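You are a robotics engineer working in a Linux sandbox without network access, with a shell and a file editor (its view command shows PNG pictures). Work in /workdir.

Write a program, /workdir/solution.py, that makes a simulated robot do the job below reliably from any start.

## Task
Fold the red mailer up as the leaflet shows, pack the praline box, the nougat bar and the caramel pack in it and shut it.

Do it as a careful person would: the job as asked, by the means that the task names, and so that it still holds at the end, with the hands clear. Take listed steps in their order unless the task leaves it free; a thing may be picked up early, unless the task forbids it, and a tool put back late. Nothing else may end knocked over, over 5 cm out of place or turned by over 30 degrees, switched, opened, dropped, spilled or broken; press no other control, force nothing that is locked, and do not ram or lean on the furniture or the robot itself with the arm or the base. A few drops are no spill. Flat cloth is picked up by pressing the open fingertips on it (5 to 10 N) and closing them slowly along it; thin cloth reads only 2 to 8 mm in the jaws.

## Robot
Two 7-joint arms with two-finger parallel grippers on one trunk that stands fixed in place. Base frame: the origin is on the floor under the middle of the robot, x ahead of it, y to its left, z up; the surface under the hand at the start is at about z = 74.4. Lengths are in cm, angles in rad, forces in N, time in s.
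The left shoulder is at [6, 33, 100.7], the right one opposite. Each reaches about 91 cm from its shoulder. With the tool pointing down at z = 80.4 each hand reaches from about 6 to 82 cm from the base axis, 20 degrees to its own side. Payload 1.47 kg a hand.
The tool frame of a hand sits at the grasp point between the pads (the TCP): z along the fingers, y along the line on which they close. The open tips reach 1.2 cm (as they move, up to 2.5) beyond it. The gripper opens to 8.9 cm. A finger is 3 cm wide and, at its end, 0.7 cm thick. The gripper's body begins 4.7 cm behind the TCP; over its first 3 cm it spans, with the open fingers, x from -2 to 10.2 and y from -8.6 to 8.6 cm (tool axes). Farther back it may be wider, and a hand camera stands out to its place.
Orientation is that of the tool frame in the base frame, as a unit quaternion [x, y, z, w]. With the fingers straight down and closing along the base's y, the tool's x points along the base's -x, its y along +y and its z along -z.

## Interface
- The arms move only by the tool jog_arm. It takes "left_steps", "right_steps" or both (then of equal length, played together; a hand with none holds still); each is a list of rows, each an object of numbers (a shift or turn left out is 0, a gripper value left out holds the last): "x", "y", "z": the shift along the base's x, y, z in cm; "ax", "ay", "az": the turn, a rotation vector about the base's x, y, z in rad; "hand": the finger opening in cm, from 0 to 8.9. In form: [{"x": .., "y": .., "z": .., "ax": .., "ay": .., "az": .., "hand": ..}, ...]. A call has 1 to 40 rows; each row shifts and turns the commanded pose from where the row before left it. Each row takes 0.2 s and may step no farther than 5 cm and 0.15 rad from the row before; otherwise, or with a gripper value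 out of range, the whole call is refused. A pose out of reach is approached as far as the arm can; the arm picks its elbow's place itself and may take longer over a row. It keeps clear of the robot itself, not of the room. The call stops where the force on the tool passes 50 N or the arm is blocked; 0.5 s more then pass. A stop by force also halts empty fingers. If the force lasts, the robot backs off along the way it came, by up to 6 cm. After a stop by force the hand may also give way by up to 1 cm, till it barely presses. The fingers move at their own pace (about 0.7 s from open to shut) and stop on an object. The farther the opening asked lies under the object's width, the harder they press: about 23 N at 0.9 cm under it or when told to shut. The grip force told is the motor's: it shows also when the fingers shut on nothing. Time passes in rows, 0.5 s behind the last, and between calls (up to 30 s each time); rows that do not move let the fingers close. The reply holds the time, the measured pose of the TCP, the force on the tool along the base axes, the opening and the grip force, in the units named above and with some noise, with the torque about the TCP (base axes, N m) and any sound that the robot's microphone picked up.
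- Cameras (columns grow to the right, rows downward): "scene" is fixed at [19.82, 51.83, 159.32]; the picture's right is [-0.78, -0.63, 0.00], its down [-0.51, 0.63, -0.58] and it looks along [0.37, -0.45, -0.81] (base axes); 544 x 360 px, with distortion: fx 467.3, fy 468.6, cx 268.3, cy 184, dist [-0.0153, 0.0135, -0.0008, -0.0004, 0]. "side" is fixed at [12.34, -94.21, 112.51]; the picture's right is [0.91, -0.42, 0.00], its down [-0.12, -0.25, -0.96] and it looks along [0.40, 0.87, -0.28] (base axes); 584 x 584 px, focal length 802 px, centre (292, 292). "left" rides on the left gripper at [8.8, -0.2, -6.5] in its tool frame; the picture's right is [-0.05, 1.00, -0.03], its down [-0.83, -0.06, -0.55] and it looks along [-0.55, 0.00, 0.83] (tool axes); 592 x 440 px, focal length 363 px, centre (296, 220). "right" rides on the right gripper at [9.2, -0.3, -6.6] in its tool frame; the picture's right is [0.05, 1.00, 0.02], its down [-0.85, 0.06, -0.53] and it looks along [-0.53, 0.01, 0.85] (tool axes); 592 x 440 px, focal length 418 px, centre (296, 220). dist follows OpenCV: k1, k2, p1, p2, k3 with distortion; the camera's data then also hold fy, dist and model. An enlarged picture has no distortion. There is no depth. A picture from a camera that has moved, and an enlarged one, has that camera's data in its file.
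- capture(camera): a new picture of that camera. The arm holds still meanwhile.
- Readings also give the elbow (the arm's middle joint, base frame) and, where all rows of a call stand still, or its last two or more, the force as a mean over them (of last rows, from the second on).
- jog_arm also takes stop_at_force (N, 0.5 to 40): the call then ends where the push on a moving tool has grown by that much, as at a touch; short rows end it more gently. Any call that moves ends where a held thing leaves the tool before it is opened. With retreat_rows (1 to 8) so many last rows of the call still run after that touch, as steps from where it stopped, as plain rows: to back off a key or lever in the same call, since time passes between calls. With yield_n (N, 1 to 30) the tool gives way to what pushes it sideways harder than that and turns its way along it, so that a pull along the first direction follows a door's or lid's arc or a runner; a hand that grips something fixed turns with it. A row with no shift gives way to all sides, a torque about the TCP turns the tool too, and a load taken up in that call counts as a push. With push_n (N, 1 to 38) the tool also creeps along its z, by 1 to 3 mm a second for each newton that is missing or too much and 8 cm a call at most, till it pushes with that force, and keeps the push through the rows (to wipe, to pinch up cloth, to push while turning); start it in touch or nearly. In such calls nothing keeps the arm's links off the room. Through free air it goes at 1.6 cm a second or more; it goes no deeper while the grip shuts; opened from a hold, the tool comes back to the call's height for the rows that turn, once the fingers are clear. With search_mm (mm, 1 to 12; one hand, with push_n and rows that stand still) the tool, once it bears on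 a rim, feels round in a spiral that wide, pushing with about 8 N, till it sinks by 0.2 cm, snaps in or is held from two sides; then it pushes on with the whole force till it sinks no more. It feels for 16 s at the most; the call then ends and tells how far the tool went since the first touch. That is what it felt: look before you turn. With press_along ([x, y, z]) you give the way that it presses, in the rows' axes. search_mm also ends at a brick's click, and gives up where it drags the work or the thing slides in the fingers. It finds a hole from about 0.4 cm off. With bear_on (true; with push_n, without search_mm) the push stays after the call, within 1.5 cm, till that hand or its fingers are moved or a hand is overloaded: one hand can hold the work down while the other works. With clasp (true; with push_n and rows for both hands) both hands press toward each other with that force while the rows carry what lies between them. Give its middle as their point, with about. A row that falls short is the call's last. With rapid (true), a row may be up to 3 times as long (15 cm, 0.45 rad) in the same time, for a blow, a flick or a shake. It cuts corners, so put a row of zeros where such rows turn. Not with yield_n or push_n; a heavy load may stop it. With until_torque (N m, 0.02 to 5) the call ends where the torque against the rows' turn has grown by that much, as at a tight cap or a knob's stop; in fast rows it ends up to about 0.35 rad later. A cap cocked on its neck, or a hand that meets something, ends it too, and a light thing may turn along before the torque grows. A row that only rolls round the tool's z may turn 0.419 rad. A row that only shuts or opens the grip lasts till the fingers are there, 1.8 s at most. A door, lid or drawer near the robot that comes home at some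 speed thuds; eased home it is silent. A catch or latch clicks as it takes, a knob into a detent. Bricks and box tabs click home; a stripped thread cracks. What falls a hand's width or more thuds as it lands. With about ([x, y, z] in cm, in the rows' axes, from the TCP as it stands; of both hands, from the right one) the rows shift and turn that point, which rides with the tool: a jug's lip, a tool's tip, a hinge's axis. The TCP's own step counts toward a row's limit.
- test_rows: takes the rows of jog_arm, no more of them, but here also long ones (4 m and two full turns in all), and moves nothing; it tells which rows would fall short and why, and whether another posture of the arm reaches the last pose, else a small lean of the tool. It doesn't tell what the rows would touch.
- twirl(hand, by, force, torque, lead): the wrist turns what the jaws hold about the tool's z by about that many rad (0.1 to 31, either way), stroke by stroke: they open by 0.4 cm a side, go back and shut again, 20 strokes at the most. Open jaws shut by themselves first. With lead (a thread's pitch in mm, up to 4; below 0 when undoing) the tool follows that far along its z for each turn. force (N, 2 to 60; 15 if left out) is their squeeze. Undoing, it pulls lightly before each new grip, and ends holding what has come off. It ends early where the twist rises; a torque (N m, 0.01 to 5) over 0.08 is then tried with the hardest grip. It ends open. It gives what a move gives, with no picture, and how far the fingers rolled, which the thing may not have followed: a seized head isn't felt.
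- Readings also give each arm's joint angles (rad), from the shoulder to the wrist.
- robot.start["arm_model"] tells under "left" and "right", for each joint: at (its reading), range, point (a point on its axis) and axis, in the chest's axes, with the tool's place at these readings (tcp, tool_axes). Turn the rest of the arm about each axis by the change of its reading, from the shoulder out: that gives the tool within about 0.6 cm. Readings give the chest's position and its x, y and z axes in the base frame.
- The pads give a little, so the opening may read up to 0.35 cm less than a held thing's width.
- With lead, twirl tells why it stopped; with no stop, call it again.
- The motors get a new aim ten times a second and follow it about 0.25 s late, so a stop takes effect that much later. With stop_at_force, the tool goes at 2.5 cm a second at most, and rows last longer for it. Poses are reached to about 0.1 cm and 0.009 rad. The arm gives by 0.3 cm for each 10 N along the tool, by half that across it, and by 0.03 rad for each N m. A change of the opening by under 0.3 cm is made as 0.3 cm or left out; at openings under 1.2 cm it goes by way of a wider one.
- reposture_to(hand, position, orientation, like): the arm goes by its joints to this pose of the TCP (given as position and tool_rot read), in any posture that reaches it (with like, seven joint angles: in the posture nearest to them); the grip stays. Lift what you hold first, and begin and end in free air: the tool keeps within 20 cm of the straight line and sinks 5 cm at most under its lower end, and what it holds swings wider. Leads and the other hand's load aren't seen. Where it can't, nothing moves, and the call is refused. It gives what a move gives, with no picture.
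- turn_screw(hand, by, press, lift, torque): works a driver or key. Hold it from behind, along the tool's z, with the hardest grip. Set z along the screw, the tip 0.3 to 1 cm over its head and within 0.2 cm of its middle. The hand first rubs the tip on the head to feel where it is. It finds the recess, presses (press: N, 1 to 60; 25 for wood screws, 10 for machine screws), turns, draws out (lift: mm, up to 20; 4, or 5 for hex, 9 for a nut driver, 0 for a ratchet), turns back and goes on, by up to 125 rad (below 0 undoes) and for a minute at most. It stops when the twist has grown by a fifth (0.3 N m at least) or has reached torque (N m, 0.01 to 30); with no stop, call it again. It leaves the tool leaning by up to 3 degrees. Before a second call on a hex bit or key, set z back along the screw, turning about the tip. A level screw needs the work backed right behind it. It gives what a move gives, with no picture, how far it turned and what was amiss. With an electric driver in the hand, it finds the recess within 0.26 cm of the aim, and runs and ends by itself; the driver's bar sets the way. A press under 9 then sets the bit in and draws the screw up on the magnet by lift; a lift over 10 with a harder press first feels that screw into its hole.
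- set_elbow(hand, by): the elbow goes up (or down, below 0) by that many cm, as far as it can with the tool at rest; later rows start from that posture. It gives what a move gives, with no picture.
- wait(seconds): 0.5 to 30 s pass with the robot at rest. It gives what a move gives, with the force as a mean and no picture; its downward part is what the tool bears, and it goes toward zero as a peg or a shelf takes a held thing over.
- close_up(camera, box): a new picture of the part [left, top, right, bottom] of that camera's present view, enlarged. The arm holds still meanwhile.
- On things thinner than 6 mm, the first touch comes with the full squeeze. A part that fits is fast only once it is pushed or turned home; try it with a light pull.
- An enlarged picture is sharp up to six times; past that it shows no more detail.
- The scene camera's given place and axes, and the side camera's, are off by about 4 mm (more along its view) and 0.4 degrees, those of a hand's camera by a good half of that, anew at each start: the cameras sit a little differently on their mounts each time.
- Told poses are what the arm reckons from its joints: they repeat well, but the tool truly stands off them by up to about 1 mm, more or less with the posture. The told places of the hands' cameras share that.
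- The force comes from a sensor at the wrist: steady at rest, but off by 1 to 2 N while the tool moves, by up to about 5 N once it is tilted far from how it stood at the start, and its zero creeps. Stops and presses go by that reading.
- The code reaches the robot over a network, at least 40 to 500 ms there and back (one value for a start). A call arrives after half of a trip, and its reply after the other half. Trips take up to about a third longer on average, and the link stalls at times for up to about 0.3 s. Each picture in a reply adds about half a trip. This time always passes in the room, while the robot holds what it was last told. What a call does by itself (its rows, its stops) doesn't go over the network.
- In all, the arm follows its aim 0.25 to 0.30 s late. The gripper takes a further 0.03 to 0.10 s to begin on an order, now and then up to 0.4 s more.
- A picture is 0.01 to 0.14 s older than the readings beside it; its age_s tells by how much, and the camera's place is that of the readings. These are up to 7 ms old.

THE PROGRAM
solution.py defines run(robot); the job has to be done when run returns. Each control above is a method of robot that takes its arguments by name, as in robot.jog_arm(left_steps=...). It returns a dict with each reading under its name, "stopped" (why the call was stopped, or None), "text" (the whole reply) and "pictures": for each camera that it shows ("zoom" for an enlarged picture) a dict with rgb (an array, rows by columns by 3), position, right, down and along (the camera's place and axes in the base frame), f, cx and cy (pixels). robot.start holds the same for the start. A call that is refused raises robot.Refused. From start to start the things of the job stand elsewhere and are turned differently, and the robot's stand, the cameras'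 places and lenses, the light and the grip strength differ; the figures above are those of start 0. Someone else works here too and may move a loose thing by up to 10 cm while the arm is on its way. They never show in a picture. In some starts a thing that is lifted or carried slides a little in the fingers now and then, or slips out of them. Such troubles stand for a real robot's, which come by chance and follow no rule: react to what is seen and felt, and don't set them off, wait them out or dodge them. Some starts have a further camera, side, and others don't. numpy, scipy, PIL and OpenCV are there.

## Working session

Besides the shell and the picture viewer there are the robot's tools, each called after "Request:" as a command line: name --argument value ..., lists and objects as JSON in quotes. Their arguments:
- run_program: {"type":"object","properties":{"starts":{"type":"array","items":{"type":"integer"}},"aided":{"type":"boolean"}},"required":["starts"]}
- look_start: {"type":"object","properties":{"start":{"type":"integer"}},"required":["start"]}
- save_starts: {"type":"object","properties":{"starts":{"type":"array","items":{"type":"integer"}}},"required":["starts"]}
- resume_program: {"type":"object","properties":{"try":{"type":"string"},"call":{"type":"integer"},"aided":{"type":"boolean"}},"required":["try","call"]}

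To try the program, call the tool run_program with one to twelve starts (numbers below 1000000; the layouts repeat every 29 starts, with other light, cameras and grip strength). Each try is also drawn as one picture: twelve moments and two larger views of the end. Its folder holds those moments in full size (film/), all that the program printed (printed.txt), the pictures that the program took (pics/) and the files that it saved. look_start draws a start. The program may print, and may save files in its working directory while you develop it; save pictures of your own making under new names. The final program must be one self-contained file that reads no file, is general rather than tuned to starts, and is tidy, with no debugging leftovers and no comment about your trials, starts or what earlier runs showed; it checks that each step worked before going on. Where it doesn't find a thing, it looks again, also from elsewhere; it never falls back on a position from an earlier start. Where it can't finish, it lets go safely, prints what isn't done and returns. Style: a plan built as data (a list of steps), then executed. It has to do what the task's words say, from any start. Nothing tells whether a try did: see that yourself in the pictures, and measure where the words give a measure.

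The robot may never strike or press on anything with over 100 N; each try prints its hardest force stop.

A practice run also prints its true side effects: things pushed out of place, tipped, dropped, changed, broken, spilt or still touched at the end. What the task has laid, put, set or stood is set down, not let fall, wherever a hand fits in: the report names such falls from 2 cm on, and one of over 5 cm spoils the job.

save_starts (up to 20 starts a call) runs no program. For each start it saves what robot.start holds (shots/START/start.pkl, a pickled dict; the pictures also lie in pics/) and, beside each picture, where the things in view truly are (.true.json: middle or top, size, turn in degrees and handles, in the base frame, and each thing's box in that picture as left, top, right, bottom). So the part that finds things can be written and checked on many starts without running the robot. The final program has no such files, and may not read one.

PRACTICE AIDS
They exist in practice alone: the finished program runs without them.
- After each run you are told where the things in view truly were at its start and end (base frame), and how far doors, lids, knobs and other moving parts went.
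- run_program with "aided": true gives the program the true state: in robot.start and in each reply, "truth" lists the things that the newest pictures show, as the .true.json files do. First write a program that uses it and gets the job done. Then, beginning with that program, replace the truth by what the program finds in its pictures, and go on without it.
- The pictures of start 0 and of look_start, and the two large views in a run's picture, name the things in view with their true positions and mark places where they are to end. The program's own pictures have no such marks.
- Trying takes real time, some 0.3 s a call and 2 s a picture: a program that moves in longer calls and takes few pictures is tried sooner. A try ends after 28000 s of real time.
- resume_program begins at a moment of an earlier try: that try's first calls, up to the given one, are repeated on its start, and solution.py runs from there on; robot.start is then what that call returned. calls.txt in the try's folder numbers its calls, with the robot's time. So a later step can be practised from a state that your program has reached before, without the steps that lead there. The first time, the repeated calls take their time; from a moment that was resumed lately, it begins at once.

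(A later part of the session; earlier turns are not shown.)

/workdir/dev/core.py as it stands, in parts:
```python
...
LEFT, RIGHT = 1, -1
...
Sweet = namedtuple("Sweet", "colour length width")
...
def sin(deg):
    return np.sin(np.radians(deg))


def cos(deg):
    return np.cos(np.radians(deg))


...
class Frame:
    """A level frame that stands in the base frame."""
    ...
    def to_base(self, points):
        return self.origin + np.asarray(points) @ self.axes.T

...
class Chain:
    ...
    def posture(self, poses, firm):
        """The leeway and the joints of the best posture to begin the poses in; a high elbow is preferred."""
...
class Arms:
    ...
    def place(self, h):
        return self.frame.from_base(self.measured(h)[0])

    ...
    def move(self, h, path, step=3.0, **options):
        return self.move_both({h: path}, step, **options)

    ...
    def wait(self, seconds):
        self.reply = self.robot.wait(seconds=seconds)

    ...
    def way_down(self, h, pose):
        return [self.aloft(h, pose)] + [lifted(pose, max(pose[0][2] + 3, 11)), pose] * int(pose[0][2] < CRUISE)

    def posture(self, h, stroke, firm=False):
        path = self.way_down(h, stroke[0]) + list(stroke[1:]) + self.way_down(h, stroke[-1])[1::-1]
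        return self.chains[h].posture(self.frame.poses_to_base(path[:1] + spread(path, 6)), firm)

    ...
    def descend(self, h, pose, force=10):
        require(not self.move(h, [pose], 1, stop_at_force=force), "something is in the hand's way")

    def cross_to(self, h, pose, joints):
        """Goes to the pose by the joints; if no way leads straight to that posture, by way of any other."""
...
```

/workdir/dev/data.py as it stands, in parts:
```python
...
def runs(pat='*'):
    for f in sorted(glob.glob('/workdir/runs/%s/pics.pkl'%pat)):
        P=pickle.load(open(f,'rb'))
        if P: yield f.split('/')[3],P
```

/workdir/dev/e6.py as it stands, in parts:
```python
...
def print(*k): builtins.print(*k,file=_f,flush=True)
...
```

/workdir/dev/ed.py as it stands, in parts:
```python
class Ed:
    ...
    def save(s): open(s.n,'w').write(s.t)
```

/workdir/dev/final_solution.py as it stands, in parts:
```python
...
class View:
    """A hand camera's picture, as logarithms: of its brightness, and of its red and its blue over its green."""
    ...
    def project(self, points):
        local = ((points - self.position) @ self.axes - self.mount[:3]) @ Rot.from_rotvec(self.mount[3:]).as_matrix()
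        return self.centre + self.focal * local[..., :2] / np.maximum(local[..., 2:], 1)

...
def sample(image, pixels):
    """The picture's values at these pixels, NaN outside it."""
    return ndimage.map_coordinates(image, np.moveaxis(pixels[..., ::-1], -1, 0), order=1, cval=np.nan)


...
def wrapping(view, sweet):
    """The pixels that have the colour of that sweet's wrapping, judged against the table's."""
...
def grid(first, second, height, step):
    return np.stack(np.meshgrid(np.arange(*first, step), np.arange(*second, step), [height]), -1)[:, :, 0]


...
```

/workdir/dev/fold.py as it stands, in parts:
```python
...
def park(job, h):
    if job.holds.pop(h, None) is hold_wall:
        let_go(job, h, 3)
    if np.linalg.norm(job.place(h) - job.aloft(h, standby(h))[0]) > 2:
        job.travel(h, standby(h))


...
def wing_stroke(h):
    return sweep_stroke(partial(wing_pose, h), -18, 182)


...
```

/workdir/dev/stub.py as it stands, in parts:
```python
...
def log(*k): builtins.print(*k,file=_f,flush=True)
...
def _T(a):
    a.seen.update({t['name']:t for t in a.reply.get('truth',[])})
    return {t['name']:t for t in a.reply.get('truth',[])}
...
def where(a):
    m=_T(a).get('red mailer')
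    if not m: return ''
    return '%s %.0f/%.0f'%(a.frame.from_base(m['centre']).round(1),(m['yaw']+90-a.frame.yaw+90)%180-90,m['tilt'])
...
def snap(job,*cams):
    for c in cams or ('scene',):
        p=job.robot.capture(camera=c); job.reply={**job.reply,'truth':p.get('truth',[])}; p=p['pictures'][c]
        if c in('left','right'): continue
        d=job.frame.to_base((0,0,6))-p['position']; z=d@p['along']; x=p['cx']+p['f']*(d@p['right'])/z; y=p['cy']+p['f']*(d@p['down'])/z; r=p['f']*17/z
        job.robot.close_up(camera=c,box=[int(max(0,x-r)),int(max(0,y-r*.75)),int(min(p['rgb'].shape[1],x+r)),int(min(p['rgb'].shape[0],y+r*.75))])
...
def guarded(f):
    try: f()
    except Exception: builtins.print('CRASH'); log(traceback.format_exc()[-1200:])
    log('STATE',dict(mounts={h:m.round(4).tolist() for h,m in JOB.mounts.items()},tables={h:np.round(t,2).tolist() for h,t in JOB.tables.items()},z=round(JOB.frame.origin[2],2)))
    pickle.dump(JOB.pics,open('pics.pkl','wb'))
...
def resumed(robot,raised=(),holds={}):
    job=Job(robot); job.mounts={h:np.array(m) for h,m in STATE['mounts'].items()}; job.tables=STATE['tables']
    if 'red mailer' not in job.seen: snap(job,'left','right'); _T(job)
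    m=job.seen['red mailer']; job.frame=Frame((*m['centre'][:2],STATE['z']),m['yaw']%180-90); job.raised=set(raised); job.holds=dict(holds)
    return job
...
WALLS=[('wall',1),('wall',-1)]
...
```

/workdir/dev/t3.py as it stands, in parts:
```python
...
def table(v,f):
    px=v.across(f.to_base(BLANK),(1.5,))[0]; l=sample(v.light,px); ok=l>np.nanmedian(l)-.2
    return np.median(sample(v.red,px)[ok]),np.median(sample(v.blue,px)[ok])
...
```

View /tmp/a.png

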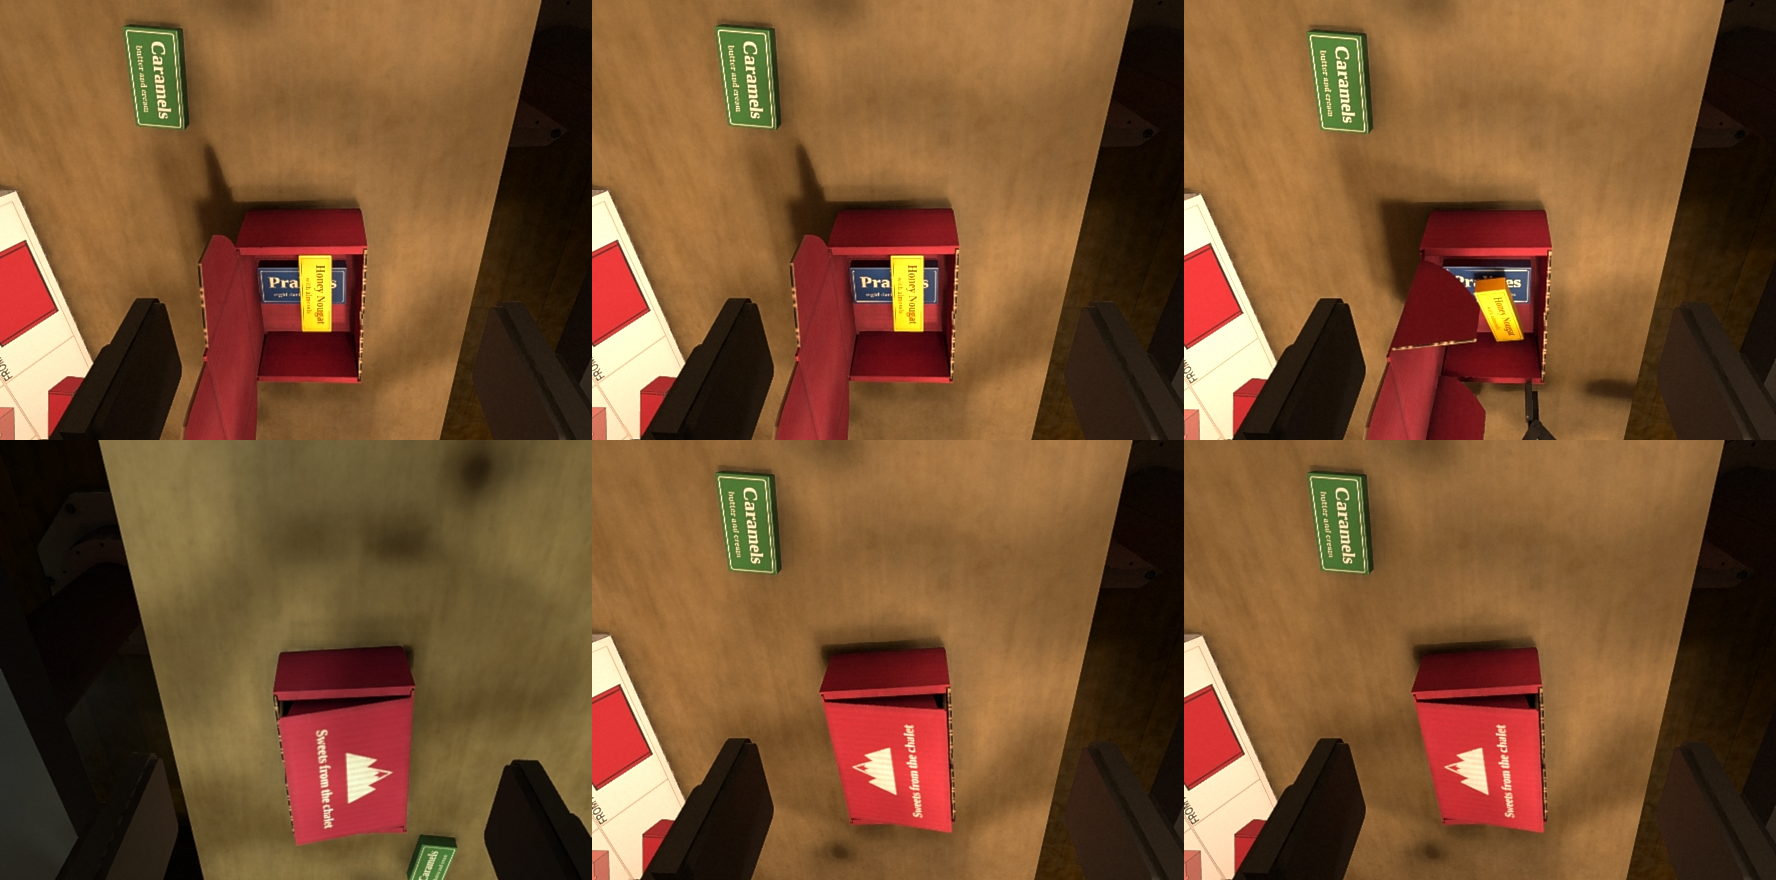

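```bash
cd /workdir && sed -n '428,450p' runs/082_start66/calls.txt | cut -c1-220; grep -n "fold the left wing in 430" -A14 runs/082_start66/log.txt | cut -c1-260; python3 - <<'E'
import pickle,glob,numpy as np
for f in sorted(glob.glob('runs/0[78]*_start*/pics.pkl')):
    try: P=pickle.load(open(f,'rb'))
    except Exception as e: continue
    sel=[p for p in P if 'wing' in p['step'] or 'lid' in p['step']]
    if len(sel)<6: continue
    out=[]
    for k in('praline box','nougat bar','caramel pack'):
        def rel(p):
            t=p['truth'][k]; m=p['truth']['red mailer']; a=np.radians(m['yaw']%180-90); d=np.subtract(t['centre'],m['centre'])
            return np.array([d[0]*np.cos(a)+d[1]*np.sin(a),-d[0]*np.sin(a)+d[1]*np.cos(a)])
        try: out.append('%s->%s t%d'%(rel(sel[0]).round(1),rel(sel[-1]).round(1),sel[-1]['truth'][k].get('tilt',0)))
        except KeyError: pass
    print(f[5:-9],*out)
E
```

```text
428 849.1 s capture
429 849.2 s capture
430 849.4 s capture
431 849.5 s capture
432 855.5 s reposture_to
433 857.1 s jog_arm
434 859.1 s jog_arm
435 860.5 s jog_arm
436 860.5 s capture
437 862.3 s reposture_to
438 863.5 s jog_arm
439 865.4 s jog_arm
440 866.4 s jog_arm
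441 874.2 s jog_arm
442 885.8 s wait
443 888.5 s jog_arm
444 890.0 s jog_arm
445 891.6 s reposture_to
446 893.1 s jog_arm
447 893.1 s capture
448 894.3 s jog_arm
449 895.3 s jog_arm
450 896.9 s jog_arm
157:== fold the left wing in 430 849
158-  look left 1.00  [-0.   0.1  0.1] 0/0 
159-  look left 1.00  [-0.   0.   0.1] 0/0 
160-  swept l F[-2.  -0.1  0.5] w0.00 [0.1 0.  0.1] 0/0 L=-4 LLW=169
161-  card 0.00  [-0.   0.   0.1] 0/0 
162-== fold the right wing in 447 893
163-  look right 1.00  [-0.1  0.2  0.1] 0/0 LLW=101
164-  tight left 0.28   [-0.1  0.2  0.1] 0/0 LLW=101
165-  look right 1.00  [0.  0.3 0.1] 1/0 LLW=101
166-  swept r F[-0.5 -0.8  0.2] w0.00 [0.1 0.4 0.1] 1/0 L=-4 LLW=101 RLW=167
167-  card 0.00  [0.  0.3 0.1] 1/0 LLW=101
168-== shut the lid 469 948
169-  look right 1.00  [0.  0.2 0.1] 1/0 LLW=101 RLW=100
170-  look right 1.00  [0.  0.2 0.1] 1/0 LLW=101 RLW=100
171-  down r F[ 1.5 -2.   3.7] w0.00 l F[-1.4  0.3  8.7] w8.14 [-0.1  0.2  0.1] -0/0 L=78 LLW=101 RLW=100 TF=14
070_start31 [ 0.2 -0.1]->[ 0.2 -0.1] t0 [-1.2  0.1]->[-1.2  0. ] t0 [-1.2 -0. ]->[-1.3 -0.1] t0
071_start29 [ 0.3 -0.1]->[ 0.3 -0.1] t0 [-1.1 -0.3]->[-1.1 -0.3] t0 [-1.3 -0.1]->[-1.3 -0.1] t0
071_start30 [ 0.2 -0. ]->[ 0.1 -0.1] t0 [-1.1 -0.2]->[-1.2 -0.3] t0 [-1.2  0.2]->[-1.3  0.2] t0
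071_start33 [ 0.2 -0.3]->[ 0.2 -0.1] t0 [-1.1 -0.1]->[-1.  -0.1] t0 [-1.2 -0.3]->[-1.1 -0.2] t0
071_start36 [0.4 0. ]->[0.3 0. ] t0 [-1. -0.]->[-1. -0.] t0 [-1.1  0.2]->[-1.2  0.1] t0
076_start32 [ 0.  -0.3]->[-0.1 -0.3] t0 [-1.1 -0.2]->[-1.2 -0.2] t0 [-1.1 -0.1]->[-1.1  0. ] t0
076_start34 [ 0.6 -0. ]->[ 0.5 -0.1] t0 [-1.1  0. ]->[-1.1 -0. ] t0 [-1.1  0. ]->[-1.2 -0. ] t0
076_start35 [ 0.3 -0.2]->[ 0.1 -0.2] t0 [-1.  -0.3]->[-1.3 -0.4] t0 [-1.2 -0.1]->[-1.5 -0.1] t0
076_start37 [ 0.4 -0.2]->[ 0.3 -0.2] t0 [-1.  -0.1]->[-1.  -0.2] t0 [-1.1 -0.2]->[-1.2 -0.3] t0
076_start40 [ 0.4 -0.2]->[ 0.3 -0.1] t0 [-1.1  0.1]->[-1.1  0.1] t0 [-1.1  0.1]->[-1.2  0.1] t0
076_start41 [ 0.2 -0. ]->[ 0.3 -0.1] t0 [-1.1  0.1]->[-1.  0.] t0 [-1.1 -0. ]->[-1.1 -0.1] t0
076_start42 [ 0.3 -0. ]->[ 0.2 -0.1] t0 [-1.  0.]->[-1.2 -0. ] t0 [-1.1  0. ]->[-1.2 -0. ] t0
076_start43 [ 0.1 -0.1]->[ 0.1 -0.2] t0 [-1. -0.]->[-1.1 -0.2] t0 [-1.1  0.1]->[-1.1 -0.1] t0
078_start38 [ 0.3 -0.2]->[ 0.2 -0.1] t0 [-1.1 -0.2]->[-1.1 -0.2] t0 [-1.2 -0. ]->[-1.2 -0. ] t0
078_start39 [ 0.3 -0.1]->[ 0.2 -0.1] t0 [-1.1  0.2]->[-1.1  0.3] t0 [-1.2 -0.1]->[-1.2 -0. ] t0
078_start58 [ 0.3 -0.3]->[ 0.3 -0.4] t0 [-1.2  1.8]->[-1.2  1.6] t0 [-1.3  0.1]->[-1.2  0.1] t0
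078_start59 [ 0.3 -0. ]->[0.2 0. ] t0 [-1. -0.]->[-1.2  0. ] t0 [-1.1  0. ]->[-1.3  0.1] t0
078_start60 [ 0.3 -0. ]->[0.3 0.2] t0 [-1.2  0. ]->[-1.2  0.2] t0 [-1.3  0. ]->[-1.3  0.2] t0
078_start62 [ 0.1 -0.3]->[-0.  -0.4] t0 [-1.1 -0.3]->[-1.1 -0.5] t0 [-1.2 -0.3]->[-1.2 -0.5] t0
078_start63 [ 0.  -0.2]->[-0.1 -0.1] t0 [-1.2 -0.1]->[-1.2 -0.1] t0 [-1.2 -0. ]->[-1.3 -0. ] t0
078_start65 [ 0.3 -0.2]->[ 0.2 -0. ] t0 [-1.1 -0.2]->[-1.3 -0.2] t0 [-1.2 -0.3]->[-1.3 -0.4] t0
078_start70 [ 0.2 -0.1]->[ 0.1 -0.3] t0 [-1.   0.1]->[-1.1 -0.1] t0 [-1.1 -0.2]->[-1.2 -0.4] t0
082_start61 [-0.1 -0.2]->[-0.2 -0.2] t0 [-1.2 -0.1]->[-1.2 -0.1] t0 [-1.1 -0.1]->[-1.2 -0.1] t0
082_start64 [ 0.3 -0.1]->[ 0.2 -0. ] t0 [-1.1 -0.2]->[-1.2 -0.1] t0 [-1.3 -0. ]->[-1.4  0.1] t0
082_start66 [ 0.4 -0.3]->[-1.1 -0.7] t0 [-1.1 -0.4]->[-1.4  2.4] t15 [ 12.4 -23.4]->[  8.2 -24.2] t0
082_start69 [ 0.4 -0.1]->[ 0.2 -0.1] t0 [-1.  -0.1]->[-1.2 -0.1] t0 [-1.1 -0.1]->[-1.3 -0.1] t0
082_start71 [ 0.3 -0.1]->[ 0.1 -0.1] t0 [-1.2 -0.1]->[-1.3 -0. ] t0 [-1.2 -0.1]->[-1.2  0.1] t0
082_start72 [ 0.3 -0.1]->[ 0.1 -0.2] t0 [-1.1  0.1]->[-1.3  0.1] t0 [-1.2 -0.3]->[-1.4 -0.3] t0
082_start88 [ 0.  -0.1]->[-0.1 -0.1] t0 [-1.2 -0.2]->[-1.4 -0.2] t0 [-1.3 -0.2]->[-1.5 -0.1] t0
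082_start91 [ 0.2 -0.1]->[ 0.2 -0.1] t0 [-1.1 -0. ]->[-1.2 -0.2] t0 [-1.2 -0.1]->[-1.2 -0.1] t0
082_start94 [ 0.2 -0.1]->[ 0.1 -0. ] t0 [-1.1 -0.1]->[-1.3 -0. ] t0 [-1.2 -0.1]->[-1.3 -0. ] t0
082_start96 [ 0.4 -0.3]->[ 0.2 -0.2] t0 [-1.2 -0.3]->[-1.3 -0.3] t0 [-1.1 -0.2]->[-1.3 -0.3] t0
082_start99 [ 0.2 -0.1]->[ 0.1 -0.2] t0 [-1.   0.1]->[-1.  0.] t0 [-1.1 -0.2]->[-1.1 -0.3] t0
```

```bash
cd /workdir && cat dev/e11.py dev/rs; dev/l 082_start68 | head -20; dev/l 082_start68 | tail -30; python3 - <<'E'
import pickle,numpy as np
from PIL import Image
P=pickle.load(open('runs/082_start68/pics.pkl','rb'))
a=[p for p in P if p['step'].startswith('find')][:5]
c=[p for p in P if p['carry'] and p['h']==-1]
ims=[p['pic']['rgb'] for p in a[1:5]]+[c[0]['pic']['rgb'],c[1]['pic']['rgb']]
Image.fromarray(np.vstack([np.hstack(ims[:3]),np.hstack(ims[3:])])).save('/tmp/a.png')
print(P[0]['tables'])
E
```

```text
def run(robot):
    def f():
        job=resumed(robot,WALLS,{LEFT:hold_rim}); exact('RIW RWT ROW'); h=RIGHT
        def s(n): snap(job,'left'); st(job,'%s %s'%(n,job.place(h)),h)
        s('start')
        for F in (29,32,35,38,41):
            job.lean_in(h,F); s('lean %d'%F)
        rock(job,h,0); s('rock 0')
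        job.lean_in(h,32); s('lean')
    guarded(f)
#!/bin/bash
# dev/rs 071_start41 e9.py
cd /workdir; dev/mk $2; grep -h "^STATE" runs/$1/log.txt | sed 's/^STATE /STATE=/' >> solution.py
#### runs/082_start68
== find the flat mailer 0 0
  joints [-0.333, -0.592, -0.012, 2.353, -0.007, 1.382, 1.279] [0.742, -0.096, 0.061, 1.929, 0.01, 1.309, 2.314] [-1.89 21.94 31.18] [ -1.4  -22.12  3
  TROUBLE the views of the flat mailer do not agree l F[ 0.1  0.2 -0.3] w8.60 r F[0.2 0.1 0. ] w8.60  
== find the flat mailer 20 26
  found 0.61 dz 0.10   
== bring it within reach 43 63
== raise the front wall 52 80
  up r F[0.3 1.6 0.8] w0.29  FW=69 RFE=64
  both l F[-0.8  0.1  1.6] w1.28 r F[1.4 0.1 0.1] w0.32  FW=70 RFE=65
  one l F[-0.6  1.6  8.5] w0.29 r F[ 0.2 -0.1  0.3] w5.04 [-1.7  0.   0.1] -1/0 RFE=35
  over l F[-0.9 -0.8  1.5] w0.32 [-0.  -0.   0.3] 0/1 FW=132 RFE=6 ROW=-4
== raise the back wall 84 153
  up l F[ 4.   4.8 -1.9] w0.32  BW=70 FW=78 LBE=66 RFE=15
  both r F[-0.9  0.1  1.2] w0.29 l F[0.8 0.2 0.7] w0.32  BW=69 LBE=64
  one r F[ 0.4 -0.7  1.2] w0.32 l F[0.2 0.3 0.2] w5.00  LBE=38
  over r F[2.2 0.  5.8] w0.40 [-0.   0.1  0.8] -1/4 BW=129 FW=78 RBE=-4 RFE=15 ROW=3
== fold the right back ear in 125 244
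  swept r F[-0.5 -0.6  0.6] w0.00  BW=59 FW=78 LBE=17 RBE=152 RFE=15
  card 0.00   BW=59 FW=78 LBE=17 RFE=15
  packed 0.38   
== pack the nougat bar 383 772
  packed 0.00   
  picked r F[ 0.5 -0.   1.9] w3.28  
  slid -3.86 true [-1.2  0.2  9.2] 94.0 [10.9, 3.4] r F[-0.2 -0.3 -0.6] w3.28  
  laid 0.08 true [ 19.4 -21.4   0.7] 124.0 [10.9, 3.4] r F[-0.3  0.1  0.7] w3.28  
  joints [-0.314, -0.546, 0.0, 2.323, 0.002, 1.365, 1.326] [0.482, 0.712, 0.103, 1.356, -0.079, 1.079, 1.567] [-1.98 22.06 31.03] [ 19.4  -21.48  12. 
  TROUBLE it does not go into the box l F[0.4 0.1 0. ] w8.57 r F[-0.2  0.  -0.2] w4.19  
== pack the nougat bar 413 825
  packed 0.00   
  picked r F[-0.1  0.1  0.1] w3.28  
  slid -3.84 true [-1.   0.1  9.2] 94.0 [10.9, 3.4] r F[ 0.1  0.1 -0.5] w3.28  
  laid 0.01 true [ 19.4 -21.5   0.7] 124.0 [10.9, 3.4] r F[0.  0.2 0.5] w3.28  
  joints [-0.314, -0.546, 0.0, 2.323, 0.003, 1.365, 1.326] [0.478, 0.705, 0.105, 1.374, -0.077, 1.065, 1.571] [-1.98 22.06 31.02] [ 19.28 -21.56  11.8
  TROUBLE it does not go into the box l F[ 0.   0.1 -0.1] w8.57 r F[-0.2  0.1 -0.2] w4.19  
== pack the nougat bar 443 879
  packed 0.00   
  picked r F[-0.1  0.   0.2] w3.28  
  slid -3.84 true [-1.   0.2  9.3] 94.0 [10.9, 3.4] r F[-0.3 -0.1 -0.4] w3.28  
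  laid -0.02 true [ 19.3 -21.4   0.7] 124.0 [10.9, 3.4] r F[0.  0.1 0.1] w3.28  
  joints [-0.314, -0.546, 0.0, 2.323, 0.003, 1.365, 1.326] [0.475, 0.703, 0.11, 1.374, -0.08, 1.066, 1.573] [-1.98 22.08 31.02] [ 19.27 -21.6   11.92]
  TROUBLE it does not go into the box l F[-0.3  0.1 -0.1] w8.57 r F[-0.4  0.  -0.2] w4.19  
== pack the nougat bar 473 930
  packed 0.00   
  picked r F[-0.3  0.2  0. ] w3.28  
  slid -3.86 true [-1.1  0.1  9.3] 94.0 [10.9, 3.4] r F[-0.3 -0.2 -0.5] w3.28  
  laid -0.04 true [ 19.3 -21.5   0.7] 124.0 [10.9, 3.4] r F[-0.2  0.2  0.6] w3.28  
  joints [-0.314, -0.546, 0.002, 2.323, 0.003, 1.365, 1.325] [0.464, 0.7, 0.122, 1.384, -0.091, 1.059, 1.581] [-2.03 22.11 31.02] [ 19.2  -21.59  11.8
  TROUBLE it does not go into the box l F[ 0.   0.2 -0.1] w8.57 r F[-0.2  0.2 -0.1] w4.19  
STATE {'mounts': {1: [0.0368, 0.5217, 0.0738, 0.0041, -0.003, 0.0076], -1: [0.0445, 0.1489, -0.1251, -0.0019, -0.0026, 0.0024]}, 'tables': {1: [0.2700
{1: (np.float32(0.27132493), np.float32(-0.2939809)), -1: (np.float32(0.25562233), np.float32(-0.47349066))}
```

View /tmp/a.png

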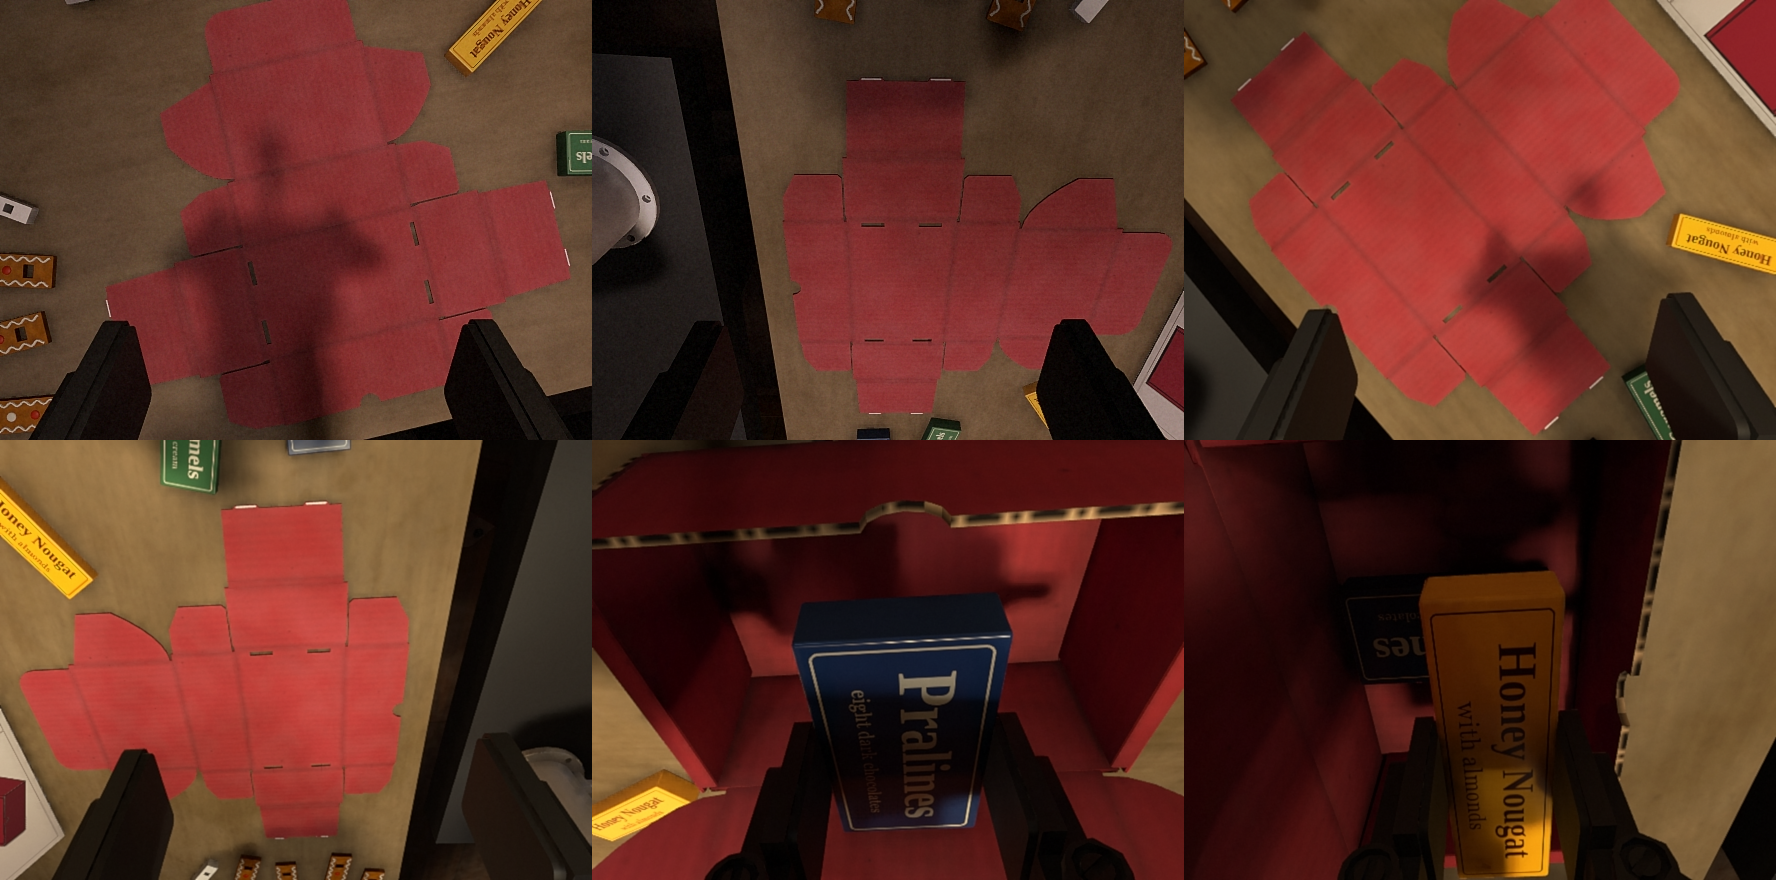

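```bash
cd /workdir && cat /tmp/v1.py | head -20; cat dev/data.py | head -40; ls shots | wc -l; ls runs/*/pics.pkl | wc -l; cat dev/t3.py | head -40
```

```text
import sys,os,glob,pickle; sys.path.insert(0,'/workdir/dev'); os.chdir('/tmp')
exec(''.join(open('/workdir/dev/%s.py'%n).read() for n in('core','see','fold')))
import collections
R=collections.defaultdict(list)
for d in sorted(glob.glob('/workdir/runs/07[16]_*')):
    if not os.path.exists(d+'/pics.pkl'): continue
    for p in pickle.load(open(d+'/pics.pkl','rb')):
        h=p['h']; T={''.join(w[0] for w in n.split()[2:]).upper():t['now'] for n,t in p['truth'].items() if 'now' in t and 'mailer' in n}
        F=Frame(*p['frame'])
        if np.linalg.norm(F.from_base(p['tool'][0])-standby(h)[0])>6 or len(p['raised'])<2: continue
        v=View(p['pic'],p['mounts'][h]); s='LR'[h<0]
        e=fixed_edges(p['raised'],h); F,met=fit([v],e,F)
        if met<0.6: continue
        def share(pts):
            x=sample((v.red>RED).astype(np.float32),v.project(F.to_base(pts))); return np.mean(x>0.5) if np.isfinite(x).all() else -1
        if ('inner wall',1) not in p['raised'] and 'left inner' not in p['step']:
            for end in(1,-1):
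                k=s+'BF'[end<0]+'E'
                R[k,T.get(k,0)>45].append(share(grid((6.5,7.1),(9.9,10.9),0,.1)*(end,h,1)))
        if ('side',-1) in p['raised'] and T.get('L',0)<30:
import pickle,glob,json,numpy as np
def shots():
    for s in sorted(int(f.split('/')[-1]) for f in glob.glob('/workdir/shots/*')):
        d=pickle.load(open(f'/workdir/shots/{s}/start.pkl','rb')); T={}
        for f in glob.glob(f'/workdir/shots/{s}/pics/*.true.json'):
            for t in json.load(open(f))['things']: T[t['name']]=t
        yield s,d,T
def runs(pat='*'):
    for f in sorted(glob.glob('/workdir/runs/%s/pics.pkl'%pat)):
        P=pickle.load(open(f,'rb'))
        if P: yield f.split('/')[3],P
35
77
exec(open('/workdir/dev/core.py').read()+open('/workdir/dev/see.py').read())
from data import *; from tile import tile
np.set_printoptions(precision=2,suppress=True,linewidth=200)
SW={'praline box':Sweet('blue',10,5.4),'nougat bar':Sweet('yellow',11,3.4),'caramel pack':Sweet('green',8.6,4.6)}
CAL=pickle.load(open('/tmp/cal.pkl','rb')); bad=[];names=[];E=[]
def table(v,f):
    px=v.across(f.to_base(BLANK),(1.5,))[0]; l=sample(v.light,px); ok=l>np.nanmedian(l)-.2
    return np.median(sample(v.red,px)[ok]),np.median(sample(v.blue,px)[ok])
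def test(v,p,T,z,tag,verbose=0):
    F=Frame((0,0,z),0)
    for n,s in SW.items():
        if n not in T: continue
        t=T[n]; px=v.project(np.array(t['centre'])+np.array([(5,5,0),(5,-5,0),(-5,5,0),(-5,-5,0)])); vis=(px>0).all() and (px<(592,330)).all()
        r=spot_sweet(v,F,s,.9)
        if r:
            e=np.r_[(r[0]-t['centre'])[:2],(bearing(r[1])-t['yaw']+90)%180-90,r[2]-t['size'][0],r[3]-t['size'][1]]; E.append(e)
            if verbose and np.linalg.norm((v.position-t['centre'])[:2])<3: print(tag,n,e)
        if (vis and not r) or (r and np.abs(e[:2]).max()>1.2):
            print('BAD',tag,n,r and e); o=p['rgb'].copy(); o[wrapping(v,s)>0]=(255,0,255); bad.extend([p['rgb'],o]); names.extend([tag+n]*2)
for s,d,T in shots():
    m=T['red mailer']; z=m['foot_top_z'][0]; p=d['pictures']['right']; v=View(p,np.zeros(6)); ok=(v.red<.6)&(v.light>3.6); v.table=np.median(v.red[ok]),np.median(v.blue[ok])
    test(v,p,T,z,str(s))
for r,P in runs('056*'):
    M,o,yaw=CAL[r]; tb=table(View(P[3]['pic'],M[-1]),Frame(o,yaw))
    for i,p in enumerate(P):
        if p['step'].startswith('pack') and p['pic']['along'][2]<-.99:
            v=View(p['pic'],M[-1]); v.table=tb; test(v,p['pic'],{k:t for k,t in p['truth'].items() if k in SW and np.linalg.norm(t['centre']-p['frame'][0])>9},o[2],'%s/%d'%(r,i),1)
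    for i,p in enumerate(P):
        if p['carry']:
            n=p['step'][9:]; v=View(p['pic'],M[-1]); v.table=tb; t=p['truth'][n]; pos,ax=p['tool']; al=unit(ax[:,0]*(1,1,0)); lean=np.degrees(np.arcsin(abs(ax[2,0])))
            mid=pos+tip_reach(t['size'][1])*ax[:,2]-(.5+1.25*sin(lean))*W
            print(r,n,'end %.2f true %.2f'%(overhang(v,SW[n],mid,al),(t['centre']-mid)@al+t['size'][0]/2),'dz %.2f'%(t['foot_top_z'][0]-mid[2]),round(lean))
print(len(E),np.percentile(E,[0,10,50,90,100],axis=0))
if bad: tile(bad[:24],260,6,names)
```

```bash
cd /workdir && cat > dev/e12.py <<'E'
def run(robot):
    def f():
        job=resumed(robot,WALLS+[('side',1),('side',-1)],{RIGHT:hold_wall}); h=LEFT
        def s(n):
            snap(job,'right'); snap(job,'left'); _T(job); t=job.seen.get('nougat bar'); log(' ',n,job.place(h),t and (t['centre'],t['yaw'],t['tilt']))
        s('start')
        stroke=wing_stroke(h)
        above,*down=job.way_down(h,stroke[0])
        job.cross_to(h,above,job.posture(h,stroke)[1]); s('above')
        job.move(h,down[:1],4.5); s('down')
        job.descend(h,down[1]); s('first')
        job.move(h,stroke[1:2]); s('second')
        for i in range(1,23,3):
            job.move(h,stroke[1:-8][i-1:i+2],1,stop_at_force=15); s('arc %d'%i)
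        job.wait(11); s('wait')
        job.move(h,stroke[-8:],1.5); s('back')
        park(job,h); s('park')
    guarded(f)
E
dev/rs 082_start66 e12.py
cat > /tmp/c1.py <<'E'
import sys,os,glob,pickle; sys.path.insert(0,'/workdir/dev'); os.chdir('/tmp')
exec(''.join(open('/workdir/dev/%s.py'%n).read() for n in('core','see','fold')))
from data import *
np.set_printoptions(precision=2,suppress=True,linewidth=200)
SW={'praline box':Sweet('blue',10,5.4),'nougat bar':Sweet('yellow',11,3.5),'caramel pack':Sweet('green',8.6,4.6)}
keep=[]
for r,P in runs('0[5-9]*'):
    for i,p in enumerate(P):
        if 'tables' in p and p['tables'] and -1 in p['tables'] and (p['step'].startswith('pack') and p['h']==-1 or p['step'].startswith('find')):
            keep.append(dict(p,run=r,i=i))
pickle.dump(keep,open('/tmp/keep.pkl','wb'))
print(len(keep),len({p['run'] for p in keep}))
import collections
R=collections.defaultdict(list)
for p in keep:
    if not p['step'].startswith('pack'): continue
    v=View(p['pic'],p['mounts'][-1],p['tables'][-1]); n=p['step'][9:]; t=p['truth'].get(n)
    if not t: continue
    inbox=np.linalg.norm((t['centre']-p['frame'][0])[:2])<6
    ctx='held' if p['carry'] else 'box' if inbox else 'table'
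    pts=Frame(np.add(t['centre'],(0,0,.8)),t['yaw']).to_base(grid((-3.8,3.8),(-1.2,1.2),0,.1))
    px=v.project(pts)
    if ctx=='table' and not((px>0).all() and (px<(592,300)).all()): continue
    R[n,ctx].append([np.nanmedian(sample(im,px)) for im in(v.red,v.blue,v.light)]+[np.nanmedian(sample(v.red,px))-v.table[0],np.nanmedian(sample(v.blue,px))-v.table[1],np.nanmean(sample(wrapping(v,SW[n]),px))])
for k in sorted(R): print(k,len(R[k])); print(np.percentile(R[k],[0,50,100],axis=0))
print(np.percentile([p['tables'][h] for p in keep if p['i']==0 for h in(1,-1)],[0,5,50,95,100],axis=0))
E
python3 /tmp/c1.py
```

```text
1117 41
('caramel pack', 'box') 66
[[-0.36 -0.68  4.58 -0.64 -0.4   0.69]
 [-0.24 -0.51  4.89 -0.48 -0.18  0.97]
 [-0.03 -0.26  5.23 -0.28  0.22  1.  ]]
('caramel pack', 'held') 33
[[-0.38 -0.86  3.38 -0.61 -0.57  0.35]
 [-0.21 -0.59  3.75 -0.42 -0.28  0.76]
 [ 0.09 -0.31  4.43 -0.16  0.25  0.85]]
('caramel pack', 'table') 116
[[-0.42 -0.78  4.49 -0.65 -0.38  0.01]
 [-0.11 -0.44  4.9  -0.37 -0.13  0.89]
 [ 0.13 -0.12  5.53 -0.17  0.31  1.  ]]
('nougat bar', 'box') 68
[[ 0.02 -1.99  4.9  -0.27 -1.61  0.72]
 [ 0.24 -1.12  5.17 -0.01 -0.79  1.  ]
 [ 0.36 -0.71  5.51  0.23 -0.15  1.  ]]
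('nougat bar', 'held') 38
[[ 0.24 -1.92  3.48 -0.04 -1.39  0.32]
 [ 0.45 -1.16  3.88  0.2  -0.84  0.76]
 [ 0.68 -0.5   4.57  0.42 -0.07  0.98]]
('nougat bar', 'table') 133
[[-0.06 -2.1   4.37 -0.27 -1.6   0.  ]
 [ 0.23 -1.04  5.13  0.05 -0.68  0.94]
 [ 0.42 -0.01  5.56  0.22  0.53  1.  ]]
('praline box', 'box') 72
[[-0.14 -0.09  4.33 -0.41  0.12  0.75]
 [-0.03  0.06  4.64 -0.27  0.4   0.97]
 [ 0.06  0.16  4.94 -0.09  0.8   1.  ]]
('praline box', 'held') 36
[[ 0.21 -0.23  2.6   0.07  0.17  0.08]
 [ 0.48  0.12  2.97  0.23  0.48  0.23]
 [ 0.8   0.39  3.41  0.54  0.88  0.44]]
('praline box', 'table') 90
[[-0.21 -0.17  3.9  -0.35  0.03  0.23]
 [ 0.03 -0.02  4.71 -0.24  0.34  0.83]
 [ 0.15  0.27  5.48 -0.05  0.82  1.  ]]
[[ 0.03 -0.73]
 [ 0.08 -0.63]
 [ 0.23 -0.34]
 [ 0.35 -0.15]
 [ 0.39 -0.1 ]]
```

Request:
resume_program --try "082_start66" --call 436 --aided true

```text
start 66: the program ran to its end; ended at 900 s after 49 calls; force stops 0; side effects: sweets box right side is still touched; sweets box right inner is still touched; picture: runs/083_start66/film.png
truly, at the start (base frame, cm): red mailer middle [51.7, 10.4, 74.6], turned -93.0 degrees; praline box middle [38.9, -9.1, 75.2], turned -106.0 degrees; red mailer inside top [52.1, 10.4, 74.7], turned -93.0 degrees; nougat bar middle [50.5, -26.7, 75.2], turned -151.0 degrees; caramel pack middle [65.0, -13.4, 75.3], turned 83.0 degrees; red mailer right inner wall middle [50.7, -9.9, 74.6], turned to 0.0 degrees (shut 90.0, open 0.0); red mailer front wall middle [42.3, 10.8, 74.6], turned to 0.0 degrees (shut 90.0, open 0.0); red mailer right wall top middle [50.9, -6.2, 74.6], turned to 0.0 degrees (shut 90.0, open 0.0); red mailer left front ear middle [43.0, 22.4, 74.6], turned to -0.0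 degrees (shut 90.0, open 0.0); red mailer right front ear middle [41.9, -0.8, 74.6], turned to -0.0 degrees (shut 90.0, open 0.0); red mailer right outer wall middle [51.1, -2.4, 74.6], turned to -0.0 degrees (shut 90.0, open 0.0); red mailer left outer wall middle [52.2, 23.2, 74.6], turned to -0.0 degrees (shut 90.0, open 0.0); red mailer left wall top middle [52.4, 27.0, 74.6], turned to 0.0 degrees (shut 90.0, open 0.0); blue t-shirt middle [59.5, -53.4, 76.6], its own corners (two of the hem, then the upper outer ends) [[54.4, -55.7, 74.7], [59.9, -52.8, 74.6], [62.7, -59.5, 74.5], [55.1, -41.8, 74.6]], the middle of its top edge [64.0, -49.9, 74.6], 22% lying open; red mailer right back ear middle [60.3, -1.7, 74.6], turned to 0.0 degrees (shut 90.0, open 0.0); red mailer back wall middle [61.0, 10.0, 74.6], turned to -0.0 degrees (shut 90.0, open 0.0)
truly, at the end (base frame, cm): red mailer middle [52.7, 10.0, 74.6], turned -90.0 degrees; praline box middle [53.0, 9.7, 75.5], turned 180.0 degrees; red mailer inside top [53.1, 10.0, 74.7], turned -90.0 degrees; nougat bar middle [51.5, 9.7, 77.1], turned 90.0 degrees; caramel pack middle [65.0, -13.4, 75.3], turned 83.0 degrees; red mailer right wall top middle [52.6, 1.0, 81.5], turned to 91.6 degrees (shut 90.0, open 0.0); red mailer right front ear middle [49.4, 1.0, 77.9], turned to 89.6 degrees (shut 90.0, open 0.0); red mailer right inner wall middle [52.6, 1.4, 78.0], turned to 88.7 degrees (shut 90.0, open 0.0); red mailer right outer wall middle [52.6, 0.7, 78.0], turned to 89.8 degrees (shut 90.0, open 0.0); red mailer right back ear middle [55.9, 1.0, 77.9], turned to 89.6 degrees (shut 90.0, open 0.0); red mailer front wall middle [46.7, 10.0, 78.0], turned to 89.7 degrees (shut 90.0, open 0.0);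 red mailer right lid wing middle [58.9, -0.7, 87.2], turned to -1.4 degrees (shut 90.0, open 0.0); red mailer back wall middle [58.6, 10.0, 78.0], turned to 89.3 degrees (shut 90.0, open 0.0); red mailer lid middle [58.9, 10.0, 87.2], turned to -1.4 degrees (shut 90.0, open 0.0); red mailer left wall top middle [52.7, 19.1, 81.5], turned to 91.8 degrees (shut 90.0, open 0.0); red mailer left inner wall middle [52.7, 18.7, 78.0], turned to 87.6 degrees (shut 90.0, open 0.0)
truly, parts that move: red mailer right inner wall turns from 90 (shut) to 0 (open) degrees: 0 at the start, 0 to 131.1 on the way, 88.7 at the end; red mailer front wall turns from 90 (shut) to 0 (open) degrees: 0 at the start, 0 to 132.8 on the way, 89.7 at the end; red mailer right wall top turns from 90 (shut) to 0 (open) degrees: 0 at the start, -1.8 to 92.6 on the way, 91.6 at the end; red mailer left front ear turns from 90 (shut) to 0 (open) degrees: -0 at the start, -1.9 to 156.2 on the way, 89.5 at the end; red mailer right front ear turns from 90 (shut) to 0 (open) degrees: -0 at the start, -0 to 157.6 on the way, 89.6 at the end; red mailer right outer wall turns from 90 (shut) to 0 (open) degrees: -0 at the start, -5.2 to 90.5 on the way, 89.8 at the end; red mailer left outer wall turns from 90 (shut) to 0 (open) degrees: -0 at the start, -0 to 90.4 on the way, 89.6 at the end; red mailer left wall top turns from 90 (shut) to 0 (open) degrees: 0 at the start, -0.5 to 92.9 on the way, 91.8 at the end
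```

```bash
cd /workdir && cat runs/083_start66/log.txt | cut -c1-200
```

```text
  start [-2.12 21.96 31.02] ([51.5, 9.7, 77.1], 90.0, 0)
  above [ 9.21 17.05 30.97] ([51.5, 9.7, 77.1], 90.0, 0)
  down [ 9.25 17.03 17.66] ([51.5, 9.7, 77.1], 90.0, 0)
  first [ 9.24 17.01 14.57] ([51.5, 9.7, 77.1], 90.0, 0)
  second [ 8.75 12.94 14.56] ([51.5, 9.7, 77.1], 90.0, 0)
  arc 1 [ 6.9  13.6  14.65] ([51.4, 9.7, 77.1], 90.0, 0)
  arc 4 [ 4.97 13.74 14.57] ([51.3, 9.7, 77.1], 91.0, 0)
  arc 7 [ 2.87 13.   14.65] ([51.2, 9.7, 77.3], 91.0, 1)
  arc 10 [ 1.01 10.98 14.57] ([51.4, 9.6, 77.2], 90.0, 0)
  arc 13 [ 0.32  8.53 14.5 ] ([51.5, 9.6, 77.1], 90.0, 0)
  arc 16 [ 1.07  6.03 14.34] ([51.6, 9.6, 77.1], 89.0, 0)
  arc 19 [ 3.41  4.52 14.33] ([51.6, 9.6, 77.1], 89.0, 0)
  arc 22 [ 3.89  4.35 14.32] ([51.6, 9.6, 77.1], 89.0, 0)
  wait [ 3.89  4.35 14.32] ([51.6, 9.6, 77.1], 89.0, 0)
  back [ 1.93 12.3  14.6 ] ([51.5, 9.7, 77.1], 90.0, 0)
  park [-2.06 22.02 30.98] ([51.5, 9.7, 77.1], 90.0, 0)
STATE {'mounts': {1: [-0.1113, 0.1503, -0.2769, 0.0043, 0.0012, -0.0019], -1: [0.1957, 0.2676, -0.3785, -0.0034, -0.0032, 0.0018]}, 'tables': {1: [0.16, -0.5], -1: [0.34, -0.56]}, 'z': np.float64(74.4
```

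```bash
cd /workdir && cat > dev/e12.py <<'E'
def run(robot):
    def f():
        job=resumed(robot,WALLS+[('side',1),('side',-1)],{RIGHT:hold_wall}); h=LEFT
        def s(n):
            _T(job); t=job.seen.get('nougat bar'); log(' ',n,job.place(h),t and (t['centre'],t['yaw'],t['tilt']),'nougat bar' in _T(job), where(job))
        s('start')
        snap(job,'scene'); s('scene'); snap(job,'left'); s('left'); snap(job,'right'); s('right')
    guarded(f)
E
dev/rs 082_start66 e12.py
```

```text
(no output)
```

Request:
resume_program --try "082_start66" --call 441 --aided true

```text
start 66: the program ran to its end; ended at 875 s after 4 calls; force stops 0; side effects: sweets box right side is still touched; sweets box right inner is still touched; sweets box left dust is still touched; picture: runs/084_start66/film.png
truly, at the start (base frame, cm): red mailer middle [51.7, 10.4, 74.6], turned -93.0 degrees; praline box middle [38.9, -9.1, 75.2], turned -106.0 degrees; red mailer inside top [52.1, 10.4, 74.7], turned -93.0 degrees; nougat bar middle [50.5, -26.7, 75.2], turned -151.0 degrees; caramel pack middle [65.0, -13.4, 75.3], turned 83.0 degrees; red mailer right inner wall middle [50.7, -9.9, 74.6], turned to 0.0 degrees (shut 90.0, open 0.0); red mailer front wall middle [42.3, 10.8, 74.6], turned to 0.0 degrees (shut 90.0, open 0.0); red mailer right wall top middle [50.9, -6.2, 74.6], turned to 0.0 degrees (shut 90.0, open 0.0); red mailer left front ear middle [43.0, 22.4, 74.6], turned to -0.0 degrees (shut 90.0, open 0.0); red mailer right front ear middle [41.9, -0.8, 74.6], turned to -0.0 degrees (shut 90.0, open 0.0); red mailer right outer wall middle [51.1, -2.4, 74.6], turned to -0.0 degrees (shut 90.0, open 0.0); red mailer left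 outer wall middle [52.2, 23.2, 74.6], turned to -0.0 degrees (shut 90.0, open 0.0); red mailer left wall top middle [52.4, 27.0, 74.6], turned to 0.0 degrees (shut 90.0, open 0.0); blue t-shirt middle [59.5, -53.4, 76.6], its own corners (two of the hem, then the upper outer ends) [[54.4, -55.7, 74.7], [59.9, -52.8, 74.6], [62.7, -59.5, 74.5], [55.1, -41.8, 74.6]], the middle of its top edge [64.0, -49.9, 74.6], 22% lying open; red mailer right back ear middle [60.3, -1.7, 74.6], turned to 0.0 degrees (shut 90.0, open 0.0); red mailer back wall middle [61.0, 10.0, 74.6], turned to -0.0 degrees (shut 90.0, open 0.0)
truly, at the end (base frame, cm): red mailer middle [52.7, 10.0, 74.6], turned -90.0 degrees; praline box middle [53.1, 9.7, 75.5], turned 179.0 degrees; red mailer inside top [53.1, 10.0, 74.7], turned -90.0 degrees; nougat bar middle [51.6, 9.6, 77.1], turned 89.0 degrees; caramel pack middle [65.0, -13.4, 75.3], turned 83.0 degrees; red mailer right wall top middle [52.7, 1.0, 81.5], turned to 91.7 degrees (shut 90.0, open 0.0); red mailer left lid wing middle [58.9, 15.6, 87.2], turned to 169.5 degrees (shut 90.0, open 0.0); red mailer right front ear middle [49.4, 1.0, 77.9], turned to 89.6 degrees (shut 90.0, open 0.0); red mailer right inner wall middle [52.7, 1.3, 78.0], turned to 88.7 degrees (shut 90.0, open 0.0); red mailer right outer wall middle [52.7, 0.6, 78.0], turned to 90.0 degrees (shut 90.0, open 0.0); red mailer lid middle [59.3, 9.9, 87.2], turned to -4.2 degrees (shut 90.0, open 0.0); red mailer right back ear middle [56.0, 0.9, 77.9], turned to 89.6 degrees (shut 90.0, open 0.0); red mailer tuck flap middle [60.2, 9.9, 96.0], turned to -0.0 degrees (shut 90.0, open 0.0); red mailer left wall top middle [52.8, 19.0, 81.5], turned to 91.8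 degrees (shut 90.0, open 0.0); red mailer front wall middle [46.8, 10.0, 78.0], turned to 89.7 degrees (shut 90.0, open 0.0); red mailer right lid wing middle [59.3, -0.9, 87.2], turned to -1.4 degrees (shut 90.0, open 0.0)
truly, parts that move: red mailer right inner wall turns from 90 (shut) to 0 (open) degrees: 0 at the start, 0 to 88.7 on the way, 88.7 at the end; red mailer front wall turns from 90 (shut) to 0 (open) degrees: 0 at the start, 0 to 89.7 on the way, 89.7 at the end; red mailer right wall top turns from 90 (shut) to 0 (open) degrees: 0 at the start, 0 to 91.7 on the way, 91.7 at the end; red mailer left front ear turns from 90 (shut) to 0 (open) degrees: -0 at the start, -0 to -0 on the way, -0 at the end; red mailer right front ear turns from 90 (shut) to 0 (open) degrees: -0 at the start, -0 to 89.6 on the way, 89.6 at the end; red mailer right outer wall turns from 90 (shut) to 0 (open) degrees: -0 at the start, -0 to 90 on the way, 90 at the end; red mailer left outer wall turns from 90 (shut) to 0 (open) degrees: -0 at the start, -0 to 89.6 on the way, 89.6 at the end; red mailer left wall top turns from 90 (shut) to 0 (open) degrees: 0 at the start, 0 to 91.8 on the way, 91.8 at the end
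```

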